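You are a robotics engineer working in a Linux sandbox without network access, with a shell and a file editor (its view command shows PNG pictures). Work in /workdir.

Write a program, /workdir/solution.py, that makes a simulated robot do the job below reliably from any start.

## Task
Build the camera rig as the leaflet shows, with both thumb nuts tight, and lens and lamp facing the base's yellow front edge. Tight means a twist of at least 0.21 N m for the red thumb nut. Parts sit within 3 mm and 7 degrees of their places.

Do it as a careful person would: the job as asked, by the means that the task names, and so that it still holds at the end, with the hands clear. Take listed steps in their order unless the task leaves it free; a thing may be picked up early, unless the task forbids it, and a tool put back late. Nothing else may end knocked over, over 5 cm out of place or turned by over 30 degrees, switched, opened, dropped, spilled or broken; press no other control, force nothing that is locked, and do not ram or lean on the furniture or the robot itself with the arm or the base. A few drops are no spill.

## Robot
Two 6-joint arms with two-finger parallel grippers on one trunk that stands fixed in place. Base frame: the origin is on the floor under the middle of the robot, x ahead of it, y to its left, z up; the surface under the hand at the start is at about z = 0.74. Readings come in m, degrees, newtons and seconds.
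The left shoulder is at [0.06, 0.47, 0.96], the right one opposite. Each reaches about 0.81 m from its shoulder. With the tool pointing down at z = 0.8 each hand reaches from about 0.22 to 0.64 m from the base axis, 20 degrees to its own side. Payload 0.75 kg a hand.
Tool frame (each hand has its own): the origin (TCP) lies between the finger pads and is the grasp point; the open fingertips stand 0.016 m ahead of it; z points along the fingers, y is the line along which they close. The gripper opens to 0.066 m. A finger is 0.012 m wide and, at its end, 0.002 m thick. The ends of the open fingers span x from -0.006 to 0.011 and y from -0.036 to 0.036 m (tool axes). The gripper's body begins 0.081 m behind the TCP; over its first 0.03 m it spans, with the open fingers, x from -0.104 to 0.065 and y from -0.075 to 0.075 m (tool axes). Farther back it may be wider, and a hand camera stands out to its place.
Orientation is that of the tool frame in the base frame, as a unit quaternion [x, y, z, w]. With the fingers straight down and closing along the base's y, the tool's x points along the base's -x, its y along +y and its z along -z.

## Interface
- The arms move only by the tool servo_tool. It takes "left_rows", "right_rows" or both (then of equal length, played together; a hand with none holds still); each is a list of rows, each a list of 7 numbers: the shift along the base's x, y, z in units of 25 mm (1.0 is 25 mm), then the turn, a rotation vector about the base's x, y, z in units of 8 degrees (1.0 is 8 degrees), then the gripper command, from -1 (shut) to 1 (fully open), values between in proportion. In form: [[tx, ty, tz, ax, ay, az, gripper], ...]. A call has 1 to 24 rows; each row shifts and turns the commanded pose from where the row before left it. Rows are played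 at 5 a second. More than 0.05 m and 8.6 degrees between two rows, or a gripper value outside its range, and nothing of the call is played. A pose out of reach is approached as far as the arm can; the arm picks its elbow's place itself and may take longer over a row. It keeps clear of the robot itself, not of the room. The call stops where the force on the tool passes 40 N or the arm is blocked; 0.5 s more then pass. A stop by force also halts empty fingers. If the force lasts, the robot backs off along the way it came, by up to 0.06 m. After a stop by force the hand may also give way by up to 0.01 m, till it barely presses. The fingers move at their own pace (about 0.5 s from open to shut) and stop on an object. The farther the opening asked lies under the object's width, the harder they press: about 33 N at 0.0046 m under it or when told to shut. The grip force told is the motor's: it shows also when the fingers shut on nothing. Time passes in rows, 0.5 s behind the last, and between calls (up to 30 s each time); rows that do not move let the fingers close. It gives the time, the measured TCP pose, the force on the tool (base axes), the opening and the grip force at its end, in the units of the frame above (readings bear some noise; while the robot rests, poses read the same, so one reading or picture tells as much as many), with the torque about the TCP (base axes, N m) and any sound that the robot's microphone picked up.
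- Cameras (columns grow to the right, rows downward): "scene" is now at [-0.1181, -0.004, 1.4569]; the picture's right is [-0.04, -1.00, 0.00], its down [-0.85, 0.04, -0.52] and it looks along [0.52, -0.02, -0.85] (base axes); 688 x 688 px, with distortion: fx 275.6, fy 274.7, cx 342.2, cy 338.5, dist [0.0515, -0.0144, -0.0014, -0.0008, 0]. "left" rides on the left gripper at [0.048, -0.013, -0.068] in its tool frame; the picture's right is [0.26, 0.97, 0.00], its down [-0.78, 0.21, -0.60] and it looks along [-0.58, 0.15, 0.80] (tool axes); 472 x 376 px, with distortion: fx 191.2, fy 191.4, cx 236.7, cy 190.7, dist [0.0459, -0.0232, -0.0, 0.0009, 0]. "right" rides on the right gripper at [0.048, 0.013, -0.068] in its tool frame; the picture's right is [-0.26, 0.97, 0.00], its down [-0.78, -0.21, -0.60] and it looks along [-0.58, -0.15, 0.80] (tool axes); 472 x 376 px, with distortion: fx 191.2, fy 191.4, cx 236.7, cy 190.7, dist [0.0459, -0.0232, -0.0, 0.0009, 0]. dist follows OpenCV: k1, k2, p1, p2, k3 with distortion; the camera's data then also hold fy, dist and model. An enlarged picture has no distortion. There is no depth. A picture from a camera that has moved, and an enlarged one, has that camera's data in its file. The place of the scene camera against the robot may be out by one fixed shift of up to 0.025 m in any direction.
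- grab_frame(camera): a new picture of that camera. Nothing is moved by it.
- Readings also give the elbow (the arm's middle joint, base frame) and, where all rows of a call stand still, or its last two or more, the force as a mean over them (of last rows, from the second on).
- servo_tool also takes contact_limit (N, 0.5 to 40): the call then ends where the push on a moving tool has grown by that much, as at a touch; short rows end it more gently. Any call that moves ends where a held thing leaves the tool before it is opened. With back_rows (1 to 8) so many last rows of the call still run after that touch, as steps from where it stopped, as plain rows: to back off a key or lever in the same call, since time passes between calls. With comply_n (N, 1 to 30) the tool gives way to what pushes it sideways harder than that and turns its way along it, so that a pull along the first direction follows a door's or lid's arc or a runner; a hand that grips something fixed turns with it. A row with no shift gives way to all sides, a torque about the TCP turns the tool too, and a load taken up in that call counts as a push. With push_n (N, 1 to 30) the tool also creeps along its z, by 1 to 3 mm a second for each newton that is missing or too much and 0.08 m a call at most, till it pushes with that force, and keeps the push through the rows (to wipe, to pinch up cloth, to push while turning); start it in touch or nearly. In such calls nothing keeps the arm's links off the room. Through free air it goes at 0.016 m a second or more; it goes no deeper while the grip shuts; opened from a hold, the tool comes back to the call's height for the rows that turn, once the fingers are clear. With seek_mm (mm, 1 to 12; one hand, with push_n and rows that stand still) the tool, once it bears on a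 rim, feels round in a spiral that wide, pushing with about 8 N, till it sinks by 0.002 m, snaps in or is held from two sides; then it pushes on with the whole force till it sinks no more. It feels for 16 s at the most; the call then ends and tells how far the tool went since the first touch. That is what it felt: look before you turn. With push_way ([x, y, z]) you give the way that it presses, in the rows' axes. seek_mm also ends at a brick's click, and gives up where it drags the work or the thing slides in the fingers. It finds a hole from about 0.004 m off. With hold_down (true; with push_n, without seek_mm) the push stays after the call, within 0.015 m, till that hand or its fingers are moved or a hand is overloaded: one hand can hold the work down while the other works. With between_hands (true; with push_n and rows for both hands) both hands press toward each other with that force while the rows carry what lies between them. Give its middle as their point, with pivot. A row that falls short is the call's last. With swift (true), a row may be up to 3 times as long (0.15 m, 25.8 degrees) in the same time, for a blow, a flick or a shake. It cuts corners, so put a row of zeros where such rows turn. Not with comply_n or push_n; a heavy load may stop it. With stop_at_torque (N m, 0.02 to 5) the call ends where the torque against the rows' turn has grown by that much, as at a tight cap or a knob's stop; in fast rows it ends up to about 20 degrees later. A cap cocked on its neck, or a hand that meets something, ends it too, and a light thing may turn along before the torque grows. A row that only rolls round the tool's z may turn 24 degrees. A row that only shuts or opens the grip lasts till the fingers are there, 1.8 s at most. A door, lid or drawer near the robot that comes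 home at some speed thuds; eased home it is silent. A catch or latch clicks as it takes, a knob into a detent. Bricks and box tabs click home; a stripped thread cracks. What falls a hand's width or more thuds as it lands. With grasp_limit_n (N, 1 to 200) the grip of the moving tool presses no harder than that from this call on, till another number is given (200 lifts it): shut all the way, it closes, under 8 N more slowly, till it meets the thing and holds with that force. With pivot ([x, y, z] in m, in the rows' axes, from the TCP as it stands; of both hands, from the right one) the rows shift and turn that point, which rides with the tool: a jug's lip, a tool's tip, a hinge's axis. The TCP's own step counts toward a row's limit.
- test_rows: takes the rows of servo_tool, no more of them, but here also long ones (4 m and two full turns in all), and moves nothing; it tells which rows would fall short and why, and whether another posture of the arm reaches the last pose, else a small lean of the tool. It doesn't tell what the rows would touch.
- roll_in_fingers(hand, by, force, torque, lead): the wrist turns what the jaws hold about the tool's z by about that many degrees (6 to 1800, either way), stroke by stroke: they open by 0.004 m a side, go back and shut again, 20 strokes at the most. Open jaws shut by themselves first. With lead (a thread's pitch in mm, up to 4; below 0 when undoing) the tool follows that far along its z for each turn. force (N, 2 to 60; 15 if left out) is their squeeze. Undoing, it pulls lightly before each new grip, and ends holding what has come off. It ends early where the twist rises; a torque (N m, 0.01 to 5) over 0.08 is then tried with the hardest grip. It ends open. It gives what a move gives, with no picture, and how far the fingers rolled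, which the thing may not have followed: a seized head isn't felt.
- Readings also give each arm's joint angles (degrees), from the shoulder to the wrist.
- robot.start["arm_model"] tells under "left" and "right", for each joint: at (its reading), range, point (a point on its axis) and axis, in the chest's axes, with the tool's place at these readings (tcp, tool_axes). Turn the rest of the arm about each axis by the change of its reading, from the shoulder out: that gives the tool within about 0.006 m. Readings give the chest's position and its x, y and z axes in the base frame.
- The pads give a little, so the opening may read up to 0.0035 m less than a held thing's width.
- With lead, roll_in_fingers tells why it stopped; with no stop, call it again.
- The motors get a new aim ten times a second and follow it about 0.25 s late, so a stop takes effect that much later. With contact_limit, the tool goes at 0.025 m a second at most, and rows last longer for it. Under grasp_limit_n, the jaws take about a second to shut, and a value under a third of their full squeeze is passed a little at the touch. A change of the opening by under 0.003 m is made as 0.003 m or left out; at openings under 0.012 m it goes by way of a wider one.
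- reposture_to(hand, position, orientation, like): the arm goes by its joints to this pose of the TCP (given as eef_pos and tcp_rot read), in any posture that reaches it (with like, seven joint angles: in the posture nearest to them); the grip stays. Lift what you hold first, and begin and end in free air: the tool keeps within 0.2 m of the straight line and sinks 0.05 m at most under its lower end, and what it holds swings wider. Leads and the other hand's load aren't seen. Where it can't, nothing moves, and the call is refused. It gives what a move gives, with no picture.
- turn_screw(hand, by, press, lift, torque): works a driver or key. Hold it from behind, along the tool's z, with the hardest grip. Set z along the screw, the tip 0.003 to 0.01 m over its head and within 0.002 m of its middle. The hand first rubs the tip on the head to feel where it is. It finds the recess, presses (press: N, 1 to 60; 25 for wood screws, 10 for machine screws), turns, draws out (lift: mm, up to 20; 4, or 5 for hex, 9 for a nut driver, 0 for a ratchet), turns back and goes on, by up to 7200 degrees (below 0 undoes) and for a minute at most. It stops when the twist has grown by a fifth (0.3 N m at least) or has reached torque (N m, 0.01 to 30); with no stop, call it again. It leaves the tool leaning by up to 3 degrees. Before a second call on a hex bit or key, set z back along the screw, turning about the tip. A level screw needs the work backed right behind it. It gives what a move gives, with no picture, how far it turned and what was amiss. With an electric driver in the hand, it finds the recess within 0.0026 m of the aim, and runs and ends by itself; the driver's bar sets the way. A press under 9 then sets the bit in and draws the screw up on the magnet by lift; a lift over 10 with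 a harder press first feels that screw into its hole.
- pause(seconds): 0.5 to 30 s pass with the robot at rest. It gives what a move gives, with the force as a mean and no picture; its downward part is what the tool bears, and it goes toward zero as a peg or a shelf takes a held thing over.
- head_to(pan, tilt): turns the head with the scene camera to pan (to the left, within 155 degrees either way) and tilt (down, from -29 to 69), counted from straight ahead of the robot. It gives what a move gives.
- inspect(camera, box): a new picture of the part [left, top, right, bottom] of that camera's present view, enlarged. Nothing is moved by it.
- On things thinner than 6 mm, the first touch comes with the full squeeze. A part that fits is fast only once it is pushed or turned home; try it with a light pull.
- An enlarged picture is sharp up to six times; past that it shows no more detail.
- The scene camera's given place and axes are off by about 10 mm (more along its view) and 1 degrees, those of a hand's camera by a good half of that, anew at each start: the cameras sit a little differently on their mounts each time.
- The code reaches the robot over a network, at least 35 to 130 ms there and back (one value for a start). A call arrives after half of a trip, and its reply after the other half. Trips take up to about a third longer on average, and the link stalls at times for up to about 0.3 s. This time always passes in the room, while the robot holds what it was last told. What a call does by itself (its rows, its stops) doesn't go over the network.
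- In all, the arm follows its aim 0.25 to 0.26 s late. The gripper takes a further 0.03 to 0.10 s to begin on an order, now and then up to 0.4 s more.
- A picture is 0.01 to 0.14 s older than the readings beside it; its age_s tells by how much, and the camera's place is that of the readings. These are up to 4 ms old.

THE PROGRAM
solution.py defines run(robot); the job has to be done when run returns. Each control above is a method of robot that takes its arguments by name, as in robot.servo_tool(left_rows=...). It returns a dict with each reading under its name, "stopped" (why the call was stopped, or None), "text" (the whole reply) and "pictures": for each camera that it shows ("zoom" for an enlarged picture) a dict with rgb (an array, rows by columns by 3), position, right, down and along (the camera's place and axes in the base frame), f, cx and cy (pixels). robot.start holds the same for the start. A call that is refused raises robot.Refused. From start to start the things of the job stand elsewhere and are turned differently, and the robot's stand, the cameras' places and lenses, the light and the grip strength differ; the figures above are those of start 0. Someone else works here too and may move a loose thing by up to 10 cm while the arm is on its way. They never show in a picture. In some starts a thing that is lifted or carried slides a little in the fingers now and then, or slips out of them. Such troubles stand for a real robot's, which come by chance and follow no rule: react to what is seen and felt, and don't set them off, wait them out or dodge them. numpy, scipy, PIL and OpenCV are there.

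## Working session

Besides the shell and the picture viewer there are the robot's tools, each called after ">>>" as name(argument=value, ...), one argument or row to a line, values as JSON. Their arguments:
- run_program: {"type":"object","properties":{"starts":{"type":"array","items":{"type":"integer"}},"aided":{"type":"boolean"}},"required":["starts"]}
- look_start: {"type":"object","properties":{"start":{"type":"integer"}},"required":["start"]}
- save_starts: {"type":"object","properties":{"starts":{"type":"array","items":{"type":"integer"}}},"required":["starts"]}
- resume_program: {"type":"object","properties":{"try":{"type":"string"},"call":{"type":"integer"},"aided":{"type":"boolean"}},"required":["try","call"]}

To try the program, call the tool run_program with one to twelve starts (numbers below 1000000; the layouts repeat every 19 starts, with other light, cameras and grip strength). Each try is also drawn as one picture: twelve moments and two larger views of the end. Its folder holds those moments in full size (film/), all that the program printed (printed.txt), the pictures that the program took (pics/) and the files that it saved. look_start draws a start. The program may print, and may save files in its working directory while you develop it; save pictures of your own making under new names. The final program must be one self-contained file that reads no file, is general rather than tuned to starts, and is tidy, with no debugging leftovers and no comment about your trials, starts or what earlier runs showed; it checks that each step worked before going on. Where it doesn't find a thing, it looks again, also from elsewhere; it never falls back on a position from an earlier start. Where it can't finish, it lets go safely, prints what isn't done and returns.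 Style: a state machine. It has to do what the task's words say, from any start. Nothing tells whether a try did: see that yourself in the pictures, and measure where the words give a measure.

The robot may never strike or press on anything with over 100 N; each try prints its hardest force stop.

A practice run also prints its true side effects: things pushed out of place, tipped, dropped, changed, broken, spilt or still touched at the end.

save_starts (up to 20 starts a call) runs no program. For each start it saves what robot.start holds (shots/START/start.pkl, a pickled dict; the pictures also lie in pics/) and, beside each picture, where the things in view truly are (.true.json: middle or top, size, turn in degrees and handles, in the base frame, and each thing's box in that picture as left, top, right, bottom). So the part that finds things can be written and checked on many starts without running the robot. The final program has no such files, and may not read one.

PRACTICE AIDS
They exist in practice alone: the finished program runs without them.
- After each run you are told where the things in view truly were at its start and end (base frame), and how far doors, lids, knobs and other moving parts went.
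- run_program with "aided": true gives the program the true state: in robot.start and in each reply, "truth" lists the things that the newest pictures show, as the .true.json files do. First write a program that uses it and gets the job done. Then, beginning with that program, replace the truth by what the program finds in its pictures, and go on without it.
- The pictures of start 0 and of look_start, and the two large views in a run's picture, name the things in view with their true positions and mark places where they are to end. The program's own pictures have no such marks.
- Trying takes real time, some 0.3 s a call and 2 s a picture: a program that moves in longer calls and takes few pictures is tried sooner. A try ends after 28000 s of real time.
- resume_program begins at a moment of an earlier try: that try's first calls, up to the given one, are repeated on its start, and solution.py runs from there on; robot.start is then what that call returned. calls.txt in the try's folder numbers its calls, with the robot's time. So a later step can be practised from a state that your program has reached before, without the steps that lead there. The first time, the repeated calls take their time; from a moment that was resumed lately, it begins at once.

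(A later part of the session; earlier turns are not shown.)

```bash
cd /workdir && cat src/00_head.py src/10_shapes.py src/20_parts.py
```

```text
"""Builds the camera rig of the leaflet with two soft arms.

The program keeps a model of the table and fits it to the cameras' pictures by the parts' edges.
Each part is found, gripped, lined up over its seat by sight, set in and checked. A state machine
(class Job) takes the leaflet's steps in order and goes back to looking whenever a check fails.
"""
import collections
import contextlib
import functools
import itertools

import cv2
import numpy as np
from numpy.lib.stride_tricks import sliding_window_view
from scipy import ndimage
from scipy.spatial import ConvexHull
from scipy.spatial.transform import Rotation

cv2.setNumThreads(1)

MM = 0.001
DEG = np.pi / 180
TABLE_Z = 0.74
UP = np.array([0.0, 0.0, 1.0])
SIDES = ("left", "right")


# ---------------------------------------------------------------- poses

def rot_about(axis, angle):
    i, j = (axis + 1) % 3, (axis + 2) % 3
    R = np.zeros(np.shape(angle) + (3, 3))
    R[..., axis, axis] = 1
    R[..., i, i] = R[..., j, j] = np.cos(angle)
    R[..., j, i] = np.sin(angle)
    R[..., i, j] = -R[..., j, i]
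    return R


rot_x, rot_y, rot_z = (functools.partial(rot_about, axis) for axis in range(3))


def rot_exp(w):
    return cv2.Rodrigues(np.asarray(w, float))[0]


def rot_log(R):
    return Rotation.from_matrix(R).as_rotvec()


def pose(p=(0, 0, 0), R=np.eye(3)):
    """A 4 x 4 pose, or a stack of them."""
    T = np.zeros(np.broadcast_shapes(np.shape(p)[:-1], R.shape[:-2]) + (4, 4))
    T[..., :3, 3], T[..., :3, :3], T[..., 3, 3] = p, R, 1
    return T


inv = np.linalg.inv


def carry(T, points):
    return np.asarray(points) @ T[:3, :3].T + T[:3, 3]


def shifted(T, by):
    return pose(T[..., :3, 3] + by, T[..., :3, :3])


def nudged(T, d):
    """T shifted by d[:3] and turned about its own origin by d[3:], both in the outer axes."""
    return pose(T[:3, 3] + d[:3], rot_exp(d[3:]) @ T[:3, :3])


def difference(T, origin):
    """The d for which nudged(origin, d) is T."""
    return np.r_[T[:3, 3] - origin[:3, 3], rot_log(T[:3, :3] @ origin[:3, :3].T)]


def norm(v):
    return np.sqrt(np.sum(np.square(v), axis=-1))


def unit(v):
    v = np.asarray(v, float)
    return v / (norm(v)[..., None] + 1e-12)


def dot(a, b):
    return np.sum(a * b, axis=-1)


def wrap(a):
    return (a + np.pi) % (2 * np.pi) - np.pi


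def angle_between(a, b):
    return np.arccos(np.clip(dot(unit(a), unit(b)), -1, 1))


def turn_onto(a, b):
    """The smallest rotation that takes direction a to direction b."""
    axis = np.cross(unit(a), unit(b))
    if norm(axis) < 1e-9:
        axis = np.cross(a, [0.6, 0.8, 0.1])
    return rot_exp(unit(axis) * angle_between(a, b))


# ---------------------------------------------------------------- shapes

UNKNOWN, WOOD, GREY, SLATE, BLACK, METAL, BLUE, RED, GREEN, YELLOW, AMBER, WHITE, LEDS = range(13)
PAINT = np.array([(120, 120, 120), (190, 170, 135), (160, 170, 185), (65, 70, 80), (48, 48, 52),
                  (150, 152, 158), (55, 105, 200), (200, 45, 50), (65, 150, 95), (210, 185, 20),
                  (205, 135, 35), (215, 215, 212), (175, 170, 140)], float)


def rectangle(width, depth):
    return np.array([[1, 1], [-1, 1], [-1, -1], [1, -1]]) * [width / 2, depth / 2]


def circle(diameter, corners=24):
    a = (np.arange(corners) + 0.5) * 2 * np.pi / corners
    return np.c_[np.cos(a), np.sin(a)] * diameter / (1 + np.cos(np.pi / corners))


class Piece:
    """A stack of outlines, given in mm: a convex block, or a hollow with its mouth on top."""

    def __init__(self, levels, paint, at=(0, 0, 0), R=None, rounded=0.0, hollow=False, through=False):
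        rings = np.array([np.c_[outline, np.full(len(outline), z)] for z, outline in levels], float)
        R = np.eye(3) if R is None else R
        self.rings = (rings @ R.T + at) * MM
        self.axis, self.paint, self.rounded = R[:, 2], paint, rounded * MM
        self.hollow, self.through = hollow, through
        ahead = np.roll(self.rings, -1, axis=1)
        self.sides = unit(np.cross(ahead[1:] - self.rings[:-1], self.rings[1:] - ahead[:-1]))

    def planes(self):
        """Outward normals and offsets of the faces; a hollow leaves out its chamfer."""
        count = 1 if self.hollow else len(self.sides)
        normals = np.r_[self.sides[:count].reshape(-1, 3), [-self.axis, self.axis]]
        offsets = (self.rings[:count + 1].reshape(-1, 3) @ normals.T).max(axis=0)
        if self.hollow:
            offsets[:-2] += 0.5 * MM
            offsets[-2:] = offsets[-2] + MM * self.through, self.rings[-1, 0] @ self.axis + MM
        return np.c_[normals, offsets]

    def edges(self):
        """Rows of: both ends, both faces' normals, rounding, paint, and whether the edge is a groove."""
        sides = -self.sides if self.hollow else self.sides
        floor = self.hollow and not self.through
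        n = self.rings.shape[1]
        faces = np.r_[np.tile(self.axis if floor else -self.axis, (1, n, 1)), sides, np.tile(self.axis, (1, n, 1))]
        groove = np.zeros(self.rings.shape[:2] + (1,))
        groove[0] = floor
        around = np.dstack([self.rings, np.roll(self.rings, -1, axis=1), faces[:-1], faces[1:], groove])
        upright = np.dstack([self.rings[:-1], self.rings[1:], np.roll(sides, 1, axis=1), sides,
                             np.full(sides.shape[:2], self.hollow)])
        rows = np.r_[around.reshape(-1, 13), upright.reshape(-1, 13)]
        return np.c_[rows[:, :12], np.full(len(rows), self.rounded), np.full(len(rows), self.paint), rows[:, 12]]


def block(size, at, paint, rounded=0.0, R=None):
    outline = rectangle(*size[:2])
    return Piece([(0, outline), (size[2], outline)], paint, at, R, rounded)


def rod(profile, at, paint, R=None, corners=24, rounded=0.0):
    return Piece([(z, circle(d, corners)) for z, d in profile], paint, at, R, rounded)


def socket(size, depth, chamfer, at, paint, through=False, R=None):
    """A hole under the point at; size is a diameter or a width and a depth."""
    def outline(more):
        return circle(size + more, 20) if np.isscalar(size) else rectangle(size[0] + more, size[1] + more)
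    levels = [(-depth, outline(0)), (-chamfer, outline(0)), (0, outline(2 * chamfer))]
    return Piece(levels, paint, at, R, hollow=True, through=through)


class Shape:
    """Convex blocks less some hollows."""

    def __init__(self, *pieces):
        blocks = [p for p in pieces if not p.hollow]
        planes = [p.planes() for p in blocks + [p for p in pieces if p.hollow]]
        self.blocks = blocks
        self.planes = np.concatenate(planes).astype(np.float32)
        self.first = np.cumsum([0] + [len(p) for p in planes[:-1]])
        self.paints = np.array([p.paint for p in blocks])
        self.edges = np.concatenate([p.edges() for p in pieces])
        self.corners = np.concatenate([p.rings.reshape(-1, 3) for p in blocks])
        self.low, self.high = self.corners.min(axis=0), self.corners.max(axis=0)
        self.centre = (self.low + self.high) / 2
        self.radius = norm(self.corners - self.centre).max()

    def cast(self, origin, rays):
        """How far each ray goes till it meets the shape, and the paint that it meets."""
        slope = self.planes[:, :3] @ rays.T.astype(np.float32)
        slope[np.abs(slope) < 1e-7] = 1e-7
        t = (self.planes[:, 3] - self.planes[:, :3] @ origin.astype(np.float32))[:, None] / slope
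        enter = np.maximum.reduceat(np.where(slope < 0, t, -9), self.first)
        leave = np.minimum.reduceat(np.where(slope > 0, t, 9), self.first)
        n = len(self.paints)
        hit = enter[:n]
        for begin, end in zip(enter[n:], leave[n:]):
            hit = np.where((begin <= hit) & (hit <= end), end, hit)
        hit = np.where((hit < leave[:n]) & (hit > 0), hit, np.inf)
        return hit.min(axis=0), self.paints[hit.argmin(axis=0)]

    def distance(self, points):
        """A lower bound of each point's distance from the shape, below zero inside it."""
        outside = np.maximum.reduceat(self.planes[:, :3] @ points.T - self.planes[:, 3:], self.first)
        n = len(self.paints)
        solid = outside[:n].min(axis=0)
        return np.maximum(solid, -outside[n:].min(axis=0)) if len(outside) > n else solid

    def skin(self, spacing):
        """Points spread over the blocks' surfaces."""
        points = []
        for piece in self.blocks:
            rings = piece.rings[:, ::max(1, piece.rings.shape[1] // 8)]
            ends = [np.broadcast_to(ring.mean(axis=0), (1,) + ring.shape) for ring in (rings[0], rings[-1])]
            rings = np.r_[ends[0], rings, ends[1]]
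            ahead = np.roll(rings, -1, axis=1)
            for a, b, c, d in zip(*(r.reshape(-1, 3) for r in (rings[:-1], ahead[:-1], rings[1:], ahead[1:]))):
                u = np.linspace(0, 1, int(max(norm(b - a), norm(d - c)) / spacing) + 2)[:, None, None]
                v = np.linspace(0, 1, int(norm(c - a) / spacing) + 2)[:, None]
                points.append(((a + (b - a) * u) * (1 - v) + (c + (d - c) * u) * v).reshape(-1, 3))
        points = np.concatenate(points)
        return points[np.unique(np.round(points / (0.6 * spacing)), axis=0, return_index=True)[1]]


class Body:
    """A shape at a place, which is given in its parent's frame or else in the room's."""

    def __init__(self, name, shape=None, local=None, parent=None):
        self.name, self.shape, self.parent = name, shape, parent
        self.local = np.eye(4) if local is None else local

    @property
    def pose(self):
        return self.local if self.parent is None else self.parent.pose @ self.local

    @property
    def centre(self):
        return carry(self.pose, self.shape.centre)

    def put(self, T, parent=None):
        self.parent = parent
        self.local = T if parent is None else inv(parent.pose) @ T

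    def lineage(self):
        return [self] + (self.parent.lineage() if self.parent else [])


def cast(bodies, origin, rays):
    """For each ray: the distance to the first body that it meets, the paint there and that body's index."""
    far, paint, which = np.full(len(rays), np.inf), np.full(len(rays), UNKNOWN), np.full(len(rays), -1)
    for index, body in enumerate(bodies):
        T = body.pose
        to = carry(T, body.shape.centre) - origin
        along = rays @ to
        near = np.flatnonzero((to @ to - along ** 2 < body.shape.radius ** 2) & (along > -body.shape.radius))
        if len(near):
            t, met = body.shape.cast((origin - T[:3, 3]) @ T[:3, :3], rays[near] @ T[:3, :3])
            closer = t < far[near]
            near = near[closer]
            far[near], paint[near], which[near] = t[closer], met[closer], index
    return far, paint, which


# ---------------------------------------------------------------- the kit

class Kind:
    """A sort of part. Its origin is at its foot, x runs along its width and its front faces -y.

    turns tells in how many headings it looks the same, flips whether it also does so upside down.
    Each grip is (axis, width, point, cost): the fingers close along that axis on that point, in mm.
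    A tray may have holes for it: slots tells where they are, and sunk how deep it stands in them.
    """

    def __init__(self, name, paint, shape, turns=1, flips=False, grips=(), sunk=0, slots=()):
        self.name, self.paint, self.shape, self.grips, self.sunk = name, paint, shape, grips, sunk * MM
        self.slots = [pose(np.array([x, y, 20 - sunk]) * MM) for x, y in slots]
        self.turns, self.large = turns, paint in (SLATE, GREY)
        self.round = turns > 4
        twins = pose(R=rot_z(np.arange(turns) * 2 * np.pi / turns))
        flip = pose((0, 0, shape.high[2]), rot_x(np.pi))
        self.twins = np.r_[twins, twins @ flip] if flips else twins
        self.skin = shape.skin(max(5 * MM, shape.radius / 14))

    def apart(self, T, other):
        """How far the part's corners lie from where they would in the other pose, at the most."""
        corners = self.shape.corners
        twins = other @ self.twins
        return norm(corners @ np.swapaxes(twins[:, :3, :3], 1, 2) + twins[:, None, :3, 3] - carry(T, corners)).max(axis=1).min()

    def rests(self):
        """The poses in which it may lie on a level floor: with the turn after which each repeats, and the lean that tips it."""
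        corners, weight = self.shape.corners, self.skin.mean(axis=0)
        faces = ConvexHull(corners).equations
        rests, ups = [], []
        for up in -faces[np.argsort(faces[:, :3] @ weight + faces[:, 3])[::-1], :3]:
            R = turn_onto(up, UP)
            turned = (corners - weight) @ R.T
            feet = turned[turned[:, 2] < turned[:, 2].min() + 0.3 * MM, :2]
            same = self.twins[:, :3, :3] @ up
            margin = (feet @ circle(2, 16).T).max(axis=0).min()
            if margin > 0.3 * MM and all(angle_between(same, other).min() > 14 * DEG for other in ups):
                ups.append(up)
                lift = -(corners @ R.T)[:, 2].min()
                rests.append((pose(np.r_[-(R @ self.shape.centre)[:2], lift], R), 2 * np.pi / np.sum(same @ up > 0.999),
                              np.arctan2(margin, -turned[:, 2].min())))
        return rests


def lamp_shape():
    rails = [block((3.4, 8.2, 47.7), (s * 27.3, -8.9, 20), BLACK, 0.4) for s in (-1, 1)]
    lips = [block((7, 2.5, 47.7), (s * 25.5, -11.75, 20), BLACK, 0.4) for s in (-1, 1)]
    return Shape(block((12, 12, 12), (0, 0, 0), METAL, 0.7), block((22, 20, 8), (0, 0, 12), BLACK, 1),
                 block((58.2, 16, 50), (0, 3.2, 20), BLACK, 2.1), block((58, 8.2, 4), (0, -8.9, 20), BLACK, 0.4),
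                 block((42, 0.2, 42), (0, -4.9, 24.7), LEDS), *rails, *lips)


def windscreen_shape():
    bow = np.radians([0, 25, 47, 68, 90])
    profile = [(3.7 * (1 - np.cos(a)), 32 - 7.4 * (1 - np.sin(a))) for a in bow]
    profile += [(42 - 12 * (1 - np.cos(a)), 32 - 24 * (1 - np.sin(a))) for a in bow[::-1]]
    return Shape(rod(profile, (0, 0, 0), YELLOW, corners=24), socket(17, 28, 1, (0, 0, 0), YELLOW, R=rot_x(np.pi)))


X, Y, Z = range(3)
POST_HOLES = [(-62, 30, 30), (62, 30, 30)]
BAR_HOLES = [(-114, 0, 14), (0, 0, 14), (114, 0, 14)]

BASE = Kind("base", SLATE, Shape(
    block((230, 130, 30), (0, 0, 0), SLATE, 2.5), block((200, 5.2, 0.2), (0, -59.3, 30), YELLOW),
    socket((71.2, 39.4), 9, 1.7, (0, -32.2, 30), SLATE), *[socket((21.2, 21.2), 20, 1.5, at, SLATE) for at in POST_HOLES]),
    grips=[(Y, 13.4, (x, -58.3, z), z - 26.5) for x in (-20, 0, 20) for z in (26.5, 27.5)]
    + [(axis, width, (s * x, y, z), (z - 24) / 3) for axis, width, x, y in ((Y, 24.5, 62, 52.7), (X, 42.5, 93.7, 30))
       for s in (-1, 1) for z in (24, 27)])
TRAY = Kind("tray", GREY, Shape(block((230, 270, 20), (0, 0, 0), GREY, 3)), 2)
BATTERY = Kind("battery", GREEN, Shape(block((70, 38, 24), (0, 0, 0), GREEN, 2.2)), 2, True,
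               [(Y, 38, (0, 0, 17.5), 0), (Y, 38, (0, 0, 19.5), 0.5), (Z, 24, (0, 10, 12), 2)])
POST = Kind("post", METAL, Shape(
    block((20, 20, 85), (0, 0, 0), METAL, 0.9), rod([(85, 7.8), (108, 7.8), (109, 6)], (0, 0, 0), METAL, corners=16)), 4, False,
    [(Y, 20, (0, 0, 66), 0), (Y, 20, (0, 0, 50), 0.5)], 16, [(0, 90), (70, 90)])
BAR = Kind("bar", BLUE, Shape(
    block((260, 28, 14), (0, 0, 0), BLUE, 0.5), *[socket((13, 13), 14, 0.2, at, BLUE, True) for at in BAR_HOLES],
    *[socket(9.3, 14, 0.2, (x, 0, 14), BLUE, True) for x in (-62, 62)]), 2, True,
    [(Y, 28, (0, 0, 8), 0), (Z, 14, (0, 5, 7), 2)])
NUT = Kind("nut", RED, Shape(
    rod([(0, 18.5), (5, 18.5)], (0, 0, 0), RED), rod([(5, 27.8), (13.7, 27.8), (15, 25.5)], (0, 0, 0), RED, corners=8),
    socket(8.5, 15, 0.1, (0, 0, 15), RED, True)), 8, False,
    [(Y, 26.4, (2.5, 0, 7.5), 0)])
LAMP = Kind("lamp", BLACK, lamp_shape(), 1, False,
            [(X, 58, (0, 3, 55), 0.3), (Y, 16, (0, 3.2, 58), 0), (X, 58, (0, 3, 38), 0.8)], 12, [(0, 11)])
CRADLE = Kind("cradle", BLACK, Shape(
    block((12, 12, 12), (0, 0, 0), METAL, 0.7), block((24, 22, 12), (0, 0, 12), BLACK, 1.2),
    block((66, 38, 14), (0, 0, 24), BLACK, 0.6), socket((57.2, 29.2), 9, 1.2, (0, 0, 38), BLACK)), 2, False,
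    [(Y, 38, (0, 0, 31), 0), (Y, 4.4, (0, 16.8, 35), 1.5), (Z, 14, (0, 17, 31), 1.5), (Z, 14, (26, 17, 31), 2)]
    + [(X, 4.3, (30.85, y, 35), 0.8) for y in (-7, 0, 7)] + [(X, 24, (0, 7, 15), 0.8), (Y, 22, (0, 0, 16), 1), (X, 12, (0, 0, 6), 1.5)],
    12, [(-65, 90.5)])
MIC = Kind("microphone", BLACK, Shape(
    rod([(0, 10.5), (0.75, 12), (12, 12)], (0, 0, 0), METAL, corners=16), rod([(12, 22), (52, 22)], (0, 0, 0), BLACK),
    rod([(52, 16), (77, 16), (79, 12)], (0, 0, 0), METAL, corners=16)), 24, False,
    [(Y, 22, (0, 0, 42), 0), (Y, 22, (0, 0, 30), 0.3)], 12, [(70, 90)])
FILTER = Kind("filter", AMBER, Shape(block((50, 4, 62), (0, 0, 0), AMBER, 1)), 2, True,
              [(Y, 4, (0, 0, 56), 0), (X, 50, (0, 0, 53), 1)], 16, [(65, 10)])
CAMERA = Kind("camera", WHITE, Shape(
    block((56, 28, 45), (0, 0, 0), WHITE, 1.3), rod([(0, 26), (8.3, 26)], (8, -14, 28), BLACK, rot_x(np.pi / 2)),
    rod([(0, 8), (1.6, 8)], (-16, 0, 45), RED, corners=16)), 1, False,
    [(X, 56, (0, 0, 30), 0), (Y, 28, (-18, 0, 33), 0.5), (Z, 45, (5, 0, 22.5), 2)])
WINDSCREEN = Kind("windscreen", YELLOW, windscreen_shape(), 24, False, [(Y, 32, (0, 0, 24), 0)])
```

```bash
cd /workdir && cat src/30_vision.py
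```

```text
# ---------------------------------------------------------------- pictures and edge fitting

def paint_steps():
    """The change of log colour that is sure to show between two paints; shading may hide the rest."""
    f = np.log(PAINT + 15)
    step = f[:, None] - f[None]
    light = step.mean(axis=2, keepdims=True)
    doubt = np.where((np.arange(len(f))[:, None] == METAL) | (np.arange(len(f)) == METAL), 0.75, 0.5)[..., None]
    step = step - light + np.sign(light) * np.maximum(np.abs(light) - doubt, 0)
    step[UNKNOWN] = step[:, UNKNOWN] = 0
    return step * (norm(step) > 0.2)[..., None]


PAINT_STEP = paint_steps()
HUES = {BLUE: (218, 18, 0.4), RED: (358, 14, 0.3), GREEN: (141, 25, 0.25), YELLOW: (52, 9, 0.5), AMBER: (35, 9, 0.55)}


def ramp(x, low, high):
    return np.clip((x - low) / (high - low), 0, 1)


class View:
    """A picture without distortion, and the camera body that took it."""

    def __init__(self, camera, rgb, f, cx, cy):
        self.camera, self.rgb, self.f, self.middle = camera, rgb, f, np.array([cx, cy])
        self.size = np.array(rgb.shape[1::-1])
        self.image = cv2.GaussianBlur(rgb.astype(np.float32), (0, 0), 0.7)
        self._maps = {}

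    def reduced(self, times):
        if times <= 1:
            return self
        if ("reduced", times) not in self._maps:
            w, h = self.size // times
            small = cv2.resize(self.rgb[:h * times, :w * times], (w, h), interpolation=cv2.INTER_AREA)
            self._maps["reduced", times] = View(self.camera, small, self.f / times, *((self.middle + 0.5) / times - 0.5))
        return self._maps["reduced", times]

    def project(self, points):
        T = self.camera.pose
        local = (points - T[:3, 3]) @ T[:3, :3]
        return local[..., :2] / np.maximum(local[..., 2:], 1e-4) * self.f + self.middle, local[..., 2]

    def rays(self, pixels):
        pixels = np.atleast_2d(pixels)
        return unit(np.c_[(pixels - self.middle) / self.f, np.ones(len(pixels))]) @ self.camera.pose[:3, :3].T

    def on_level(self, pixels, z):
        origin, rays = self.camera.pose[:3, 3], self.rays(pixels)
        return origin + rays * ((z - origin[2]) / np.minimum(rays[:, 2], -1e-3))[:, None]

    def holds(self, pixels, margin=0):
        return np.all((pixels >= margin) & (pixels <= self.size - 1 - margin), axis=-1)

    def shows(self, point):
        return self.holds(self.project(point)[0], 10)

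    def likeness(self, paint):
        """For each pixel, from 0 to 1, how much it looks like this paint."""
        if "hsv" not in self._maps:
            self._maps["hsv"] = cv2.split(cv2.cvtColor(self.image, cv2.COLOR_RGB2HSV))
        if paint not in self._maps:
            hue, saturation, value = self._maps["hsv"]
            light = value / max(np.percentile(value[::4, ::4], 85), 130)
            if paint in HUES:
                middle, width, least = HUES[paint]
                like = (ramp(np.abs((hue - middle + 180) % 360 - 180), 1.4 * width, 0.8 * width)
                        * ramp(saturation, least - 0.08, least + 0.08) * ramp(light, 0.15, 0.28))
            elif paint in (BLACK, SLATE):
                like = ramp(light - 0.14 * (paint == SLATE), 0.62, 0.42) * ramp(saturation * light, 0.2, 0.12)
            elif paint == WOOD:
                like = (ramp(np.abs(hue - 36), 28, 18) * ramp(saturation, 0.08, 0.16)
                        * ramp(saturation, 0.62, 0.52) * ramp(light, 0.35, 0.5))
            elif paint == WHITE:
                like = ramp(saturation, 0.22, 0.12) * ramp(light, 0.45, 0.9)
            elif paint == LEDS:
                like = ramp(light, 0.35, 0.55)
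            else:
                like = (1 - self.likeness(WOOD)) * ramp(saturation, 0.38, 0.28) * ramp(light, 0.3, 0.5)
            self._maps[paint] = like.astype(np.float32)
        return self._maps[paint]

    def ridges(self):
        """Eight maps of edge strength, one for each direction of the edge's normal."""
        if "ridges" not in self._maps:
            logs = np.log(self.image + 15)
            gx, gy = (cv2.Sobel(logs, cv2.CV_32F, *order, scale=0.125) for order in ((1, 0), (0, 1)))
            xx, xy, yy = dot(gx, gx), dot(gx, gy), dot(gy, gy)
            maps = []
            for a in np.arange(8) * np.pi / 4:
                energy = np.maximum((xx - yy) * np.float32(np.cos(a)) + xy * np.float32(2 * np.sin(a)) - 0.3 * (xx + yy), 0)
                maps.append(cv2.GaussianBlur(energy / (energy + 0.003), (0, 0), 0.7))
            self._maps["ridges"] = np.array(maps)
        return self._maps["ridges"]


def best_view(views, point):
    return min(views, key=lambda view: np.abs(view.project(point)[0] / view.size - 0.5).max())


class Outline:
    """Points on those edges of some bodies that a view should show."""

    def __init__(self, view, bodies, scene, spacing=6.0, most=400):
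        origin = view.camera.pose[:3, 3]
        rows = np.concatenate([self._edge_points(view, body, index, spacing, most) for index, body in enumerate(bodies)])
        to = rows[:, 9:12] - origin
        far, behind, _ = cast(scene, origin, unit(to))
        seen = far > norm(to) - 2.5 * MM
        rows, behind = rows[seen], behind[seen]
        self.view, self.bodies = view, bodies
        self.points, self.paint, self.owner = rows[:, :3], rows[:, 12].astype(int), rows[:, 13].astype(int)
        self.rim, self.source = rows[:, 14] > 0, rows[:, 15:]
        self.behind = np.where(self.rim, behind, self.paint)
        self.pixels, self.depth = view.project(self.points)
        along = unit(view.project(self.points + rows[:, 3:6] * 1e-4)[0] - self.pixels)
        self.normals = along[:, ::-1] * [1, -1]
        outward = view.project(self.points + rows[:, 6:9] * 1e-4)[0] - self.pixels
        self.normals[dot(self.normals, outward) < 0] *= -1
        self.facing = np.c_[self.normals, -dot(self.normals, self.pixels - view.middle) / view.f] @ view.camera.pose[:3, :3].T

    @staticmethod
    def _edge_points(view, body, index, spacing, most):
        T = body.pose
        eye = carry(inv(T), view.camera.pose[:3, 3])
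        edges = body.shape.edges
        sight = eye - edges[:, :3]
        front, other = dot(sight, edges[:, 6:9]) > 0, dot(sight, edges[:, 9:12]) > 0
        sharp = dot(edges[:, 6:9], edges[:, 9:12]) < 0.87
        rim = (front != other) & (edges[:, 14] == 0)
        chosen = np.flatnonzero(rim | (front & other & sharp))
        along = edges[chosen, 3:6] - edges[chosen, :3]
        sight = sight[chosen] - along / 2
        ends = np.r_[0, np.cumsum(norm(np.cross(along, unit(sight))) * view.f / np.maximum(norm(sight), 0.04))]
        marks = np.arange(spacing / 2, ends[-1], spacing)
        k = np.searchsorted(ends, marks) - 1
        share = (marks - ends[k]) / (ends[k + 1] - ends[k])
        points = edges[chosen[k], :3] + along[k] * share[:, None]
        pixels, depth = view.project(carry(T, points))
        keep = np.flatnonzero(view.holds(pixels, 3) & (depth > 0.02))
        if len(keep) > most:
            keep = keep[np.linspace(0, len(keep) - 1, most).astype(int)]
        k, points, share = k[keep], points[keep], share[keep]
        rows, rim, along = edges[chosen[k]], rim[chosen[k]], unit(along[k])
        between = rows[:, 6:9] + rows[:, 9:12]
        outward = unit(np.cross(along, eye - points))
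        outward = np.where(rim[:, None], outward * np.sign(dot(outward, between))[:, None], unit(between))
        core = points - rows[:, 12:13] * between / (1 + dot(rows[:, 6:9], rows[:, 9:12]))[:, None]
        R = T[:3, :3].T
        return np.c_[carry(T, core + rows[:, 12:13] * outward), along @ R, outward @ R,
                     carry(T, points + 0.5 * MM * outward), rows[:, 13], np.full(len(k), index), rim, chosen[k], share]

    def match(self, reach, keep=4):
        """Looks along each point's normal for the picture's best edges: their offsets and their worth."""
        count = len(self.points)
        self.step = PAINT_STEP[self.behind, self.paint]
        self.offsets, self.worth = np.zeros((count, keep)), np.zeros((count, keep))
        if count == 0:
            return self
        s = np.arange(-reach - 3, reach + 4)
        along = self.normals[:, ::-1] * [1, -1]
        line = self.pixels[:, None] + s[:, None] * self.normals[:, None]
        strips = [cv2.remap(self.view.image, (line + side * along[:, None]).astype(np.float32), None,
                            cv2.INTER_LINEAR, borderMode=cv2.BORDER_REPLICATE) for side in (-2.0, 0.0, 2.0)]
        profile = sum(strips) / 3
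        slope = (profile[:, 3:-1] - profile[:, 1:-3]) / 2
        skew = (strips[2] - strips[0])[:, 2:-2] / 4
        strength = norm(slope)
        middle = strength[:, 1:-1]
        peak = (middle >= strength[:, :-2]) & (middle > strength[:, 2:])
        level = (profile[:, 1:-5] + profile[:, 5:-1]) / 2 + 15
        change = slope[:, 1:-1] / level
        contrast = np.maximum(norm(change) - norm(skew[:, 1:-1] / level), 0)
        expected = norm(self.step)[:, None]
        worth = peak * contrast ** 2 / (contrast ** 2 + (0.035 + 0.05 * expected) ** 2)
        worth *= np.where(expected > 0, ramp(dot(unit(change), unit(self.step)[:, None]), -0.35, 0.35), 1)
        best = np.argsort(-worth * np.exp(-0.5 * (s[3:-3] / reach) ** 2), axis=1)[:, :keep]
        before, top, after = (np.take_along_axis(strength, best + k, axis=1) for k in range(3))
        fine = np.clip((after - before) / (2 * (2 * top - before - after) + 1e-6), -0.5, 0.5)
        self.offsets, self.worth = best - reach + fine, np.take_along_axis(worth, best, axis=1)
        return self

    def jacobian(self, free):
        """How far each point moves along its normal, in pixels, as the free bodies shift and turn."""
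        view, pull = self.view, self.facing * (self.view.f / self.depth)[:, None]
        J = np.zeros((len(pull), 6 * len(free)))
        for k, body in enumerate(free):
            sign = np.array([body in b.lineage() for b in self.bodies], float)[self.owner] - (body in view.camera.lineage())
            if sign.any():
                R = np.eye(3) if body.parent is None else body.parent.pose[:3, :3]
                J[:, 6 * k:6 * k + 6] = np.c_[pull @ R, np.cross(self.points - body.pose[:3, 3], pull) @ R] * sign[:, None]
        return J

    def agreement(self, width=1.3):
        """For each point, from 0 to 1, how well the picture has an edge there."""
        width = np.hypot(width, 0.25 * MM * self.view.f / self.depth)[:, None]
        return (self.worth * np.exp(-0.5 * (self.offsets / width) ** 2)).max(axis=1, initial=0)

    def evidence(self, body):
        """Two sums over the directions that a body's edges fix: of the edges that the picture bears out, and of all."""
        weight = np.where(norm(self.step) > 0, 1.0, np.where(self.rim & (self.paint != self.behind), 0.6, 0.2))
        weight *= self.owner == self.bodies.index(body)
        facing = unit(self.facing)
        return np.array([facing.T @ (facing * share[:, None]) for share in (weight * self.agreement(), weight)])


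def support(outlines, body):
    """The share of a body's edges that the pictures bear out."""
    borne, expected = sum((o.evidence(body) for o in outlines if body in o.bodies), np.zeros((2, 3, 3)))
    return np.trace(borne) / (np.trace(expected) + 1e-6)


def firmness(outlines, body):
    """As support, for the direction in which it is least: a body that lies off along its length has little of it."""
    borne, expected = sum((o.evidence(body) for o in outlines if body in o.bodies), np.array([1.2, 2])[:, None, None] * np.eye(3))
    return np.linalg.eigvals(np.linalg.solve(expected, borne)).real.min()


class Prior:
    """Where a body is expected in its parent's frame, and by how much (mm, degrees about a pivot) that may be out."""

    def __init__(self, body, shift=0.0, turn=0.0, at=None, pivot=None, covariance=None):
        self.body, self.at = body, body.local.copy() if at is None else at
        spread = np.diag(np.r_[np.broadcast_to(shift, 3) * MM, np.broadcast_to(turn, 3) * DEG])
        if pivot is not None:
            spread[3:, :3] = np.cross(spread[3:, 3:], self.at[:3, 3] - pivot)
        self.covariance = spread.T @ spread if covariance is None else covariance


class Fit:
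    """Moves the priors' bodies till their edges and those of the other shown bodies lie on the pictures' edges.

    A shot is (view, bodies to fit, all bodies in the way); a stage is (reduction of the pictures, reach of the search in pixels).
    """

    def __init__(self, shots, priors, stages=((2, 8), (1, 6), (1, 3)), most=400):
        self.free = [prior.body for prior in priors]
        weight = np.zeros((6 * len(priors),) * 2)
        for k, prior in enumerate(priors):
            weight[6 * k:6 * k + 6, 6 * k:6 * k + 6] = inv(prior.covariance)
        for reduction, reach in stages:
            outlines = [Outline(view.reduced(reduction), bodies, scene, 5.0, most).match(reach) for view, bodies, scene in shots]
            astray = np.concatenate([difference(prior.body.local, prior.at) for prior in priors])
            move = self._solve(outlines, weight, astray, reach)
            for body, d in zip(self.free, move.reshape(-1, 6)):
                body.local = nudged(body.local, d)
        self.outlines = outlines
        for outline in outlines:
            outline.offsets = outline.offsets - (outline.jacobian(self.free) @ move)[:, None]

    def _solve(self, outlines, weight, astray, reach):
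        J = np.concatenate([o.jacobian(self.free) for o in outlines])
        offsets = np.concatenate([o.offsets for o in outlines])
        worth = np.concatenate([o.worth for o in outlines])
        scale = np.concatenate([o.view.f / o.depth for o in outlines]) * MM
        trust = 1 / (1.2 ** 2 + (0.5 * scale) ** 2)
        move = np.zeros(len(astray))
        for width in np.geomspace(0.6 * reach, max(0.2 * reach, 0.8), 9):
            miss = offsets - (J @ move)[:, None]
            share = worth * np.exp(-0.5 * miss ** 2 / (width ** 2 + (0.15 * scale[:, None]) ** 2))
            share *= trust[:, None] / (share.sum(axis=1, keepdims=True) + 0.25)
            self.information = J.T @ (J * share.sum(axis=1)[:, None]) + weight
            move = move + np.linalg.solve(self.information, J.T @ (share * miss).sum(axis=1) - weight @ (astray + move))
        return move

    def agreement(self):
        return np.concatenate([[0]] + [o.agreement() for o in self.outlines]).mean()

    def covariance(self, body):
        k = 6 * self.free.index(body)
        return np.linalg.inv(self.information)[k:k + 6, k:k + 6]


def slide_scores(outline, reach, roll=0.0):
    """How well an outline, rolled about its middle, suits the picture at each shift within reach."""
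    view = outline.view
    turn = rot_z(roll)[:2, :2]
    middle = outline.pixels.mean(axis=0)
    pixels, normals = (outline.pixels - middle) @ turn.T + middle, outline.normals @ turn.T

    def windows(key, maps):
        if ("windows", key, reach) not in view._maps:
            padded = np.pad(maps, [(0, 0)] * (maps.ndim - 2) + [(reach, reach)] * 2)
            view._maps["windows", key, reach] = sliding_window_view(padded, (2 * reach + 1,) * 2, axis=(-2, -1))
        return view._maps["windows", key, reach]

    def spots(at):
        return tuple(np.clip(np.round(at), 0, view.size - 1).astype(int).T[::-1])

    clear = outline.rim & (outline.paint != outline.behind)
    weight = np.where(clear, 1, 0.35).astype(np.float32)
    direction = np.round(np.arctan2(normals[:, 1], normals[:, 0]) * 8 / np.pi).astype(int) % 8
    scores = np.tensordot(weight, windows("ridges", view.ridges())[(direction,) + spots(pixels)], 1)
    for paint in np.unique(outline.paint[clear]):
        k = clear & (outline.paint == paint)
        like = windows(paint, view.likeness(paint))
        inside = like[spots(pixels[k] - 1.5 * normals[k])]
        scores += 0.7 * (inside * (1 - like[spots(pixels[k] + 1.5 * normals[k])])).sum(axis=0)
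    return scores / (weight.sum() + 0.7 * clear.sum() + 2)


def best_slide(outline, reach, rolls=(0.0,)):
    """The best score, with its shift in pixels and its roll; near shifts are slightly preferred."""
    if len(outline.points) < 6:
        return 0.0, np.zeros(2), 0.0
    s = np.arange(-reach, reach + 1)
    favour = 1 - 0.1 * (s[:, None] ** 2 + s ** 2) / reach ** 2
    found = []
    for roll in rolls:
        scores = slide_scores(outline, reach, roll) * favour
        y, x = np.unravel_index(scores.argmax(), scores.shape)
        found.append((scores[y, x], np.array([s[x], s[y]], float), roll))
    return max(found, key=lambda f: f[0])


def aim_camera(view, bodies, scene, mover, reach, reduction=2):
    """Turns mover, which carries the view's camera, about that camera till the bodies lie on their pictures."""
    small = view.reduced(reduction)
    outline = Outline(small, bodies, scene, 4.0, 250 // len(bodies) + 30)
    score, shift, roll = best_slide(outline, int(reach * small.f) + 2, np.array([0, -0.4, 0.4]) * reach)
    if score > 0:
        middle, eye = outline.pixels.mean(axis=0), view.camera.pose[:3, 3]
        wanted, seen = small.rays(middle)[0], small.rays(middle + shift)[0]
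        R = rot_exp(-roll * wanted) @ turn_onto(seen, wanted)
        mover.put(pose(eye - R @ eye, R) @ mover.pose, mover.parent)
    return score
```

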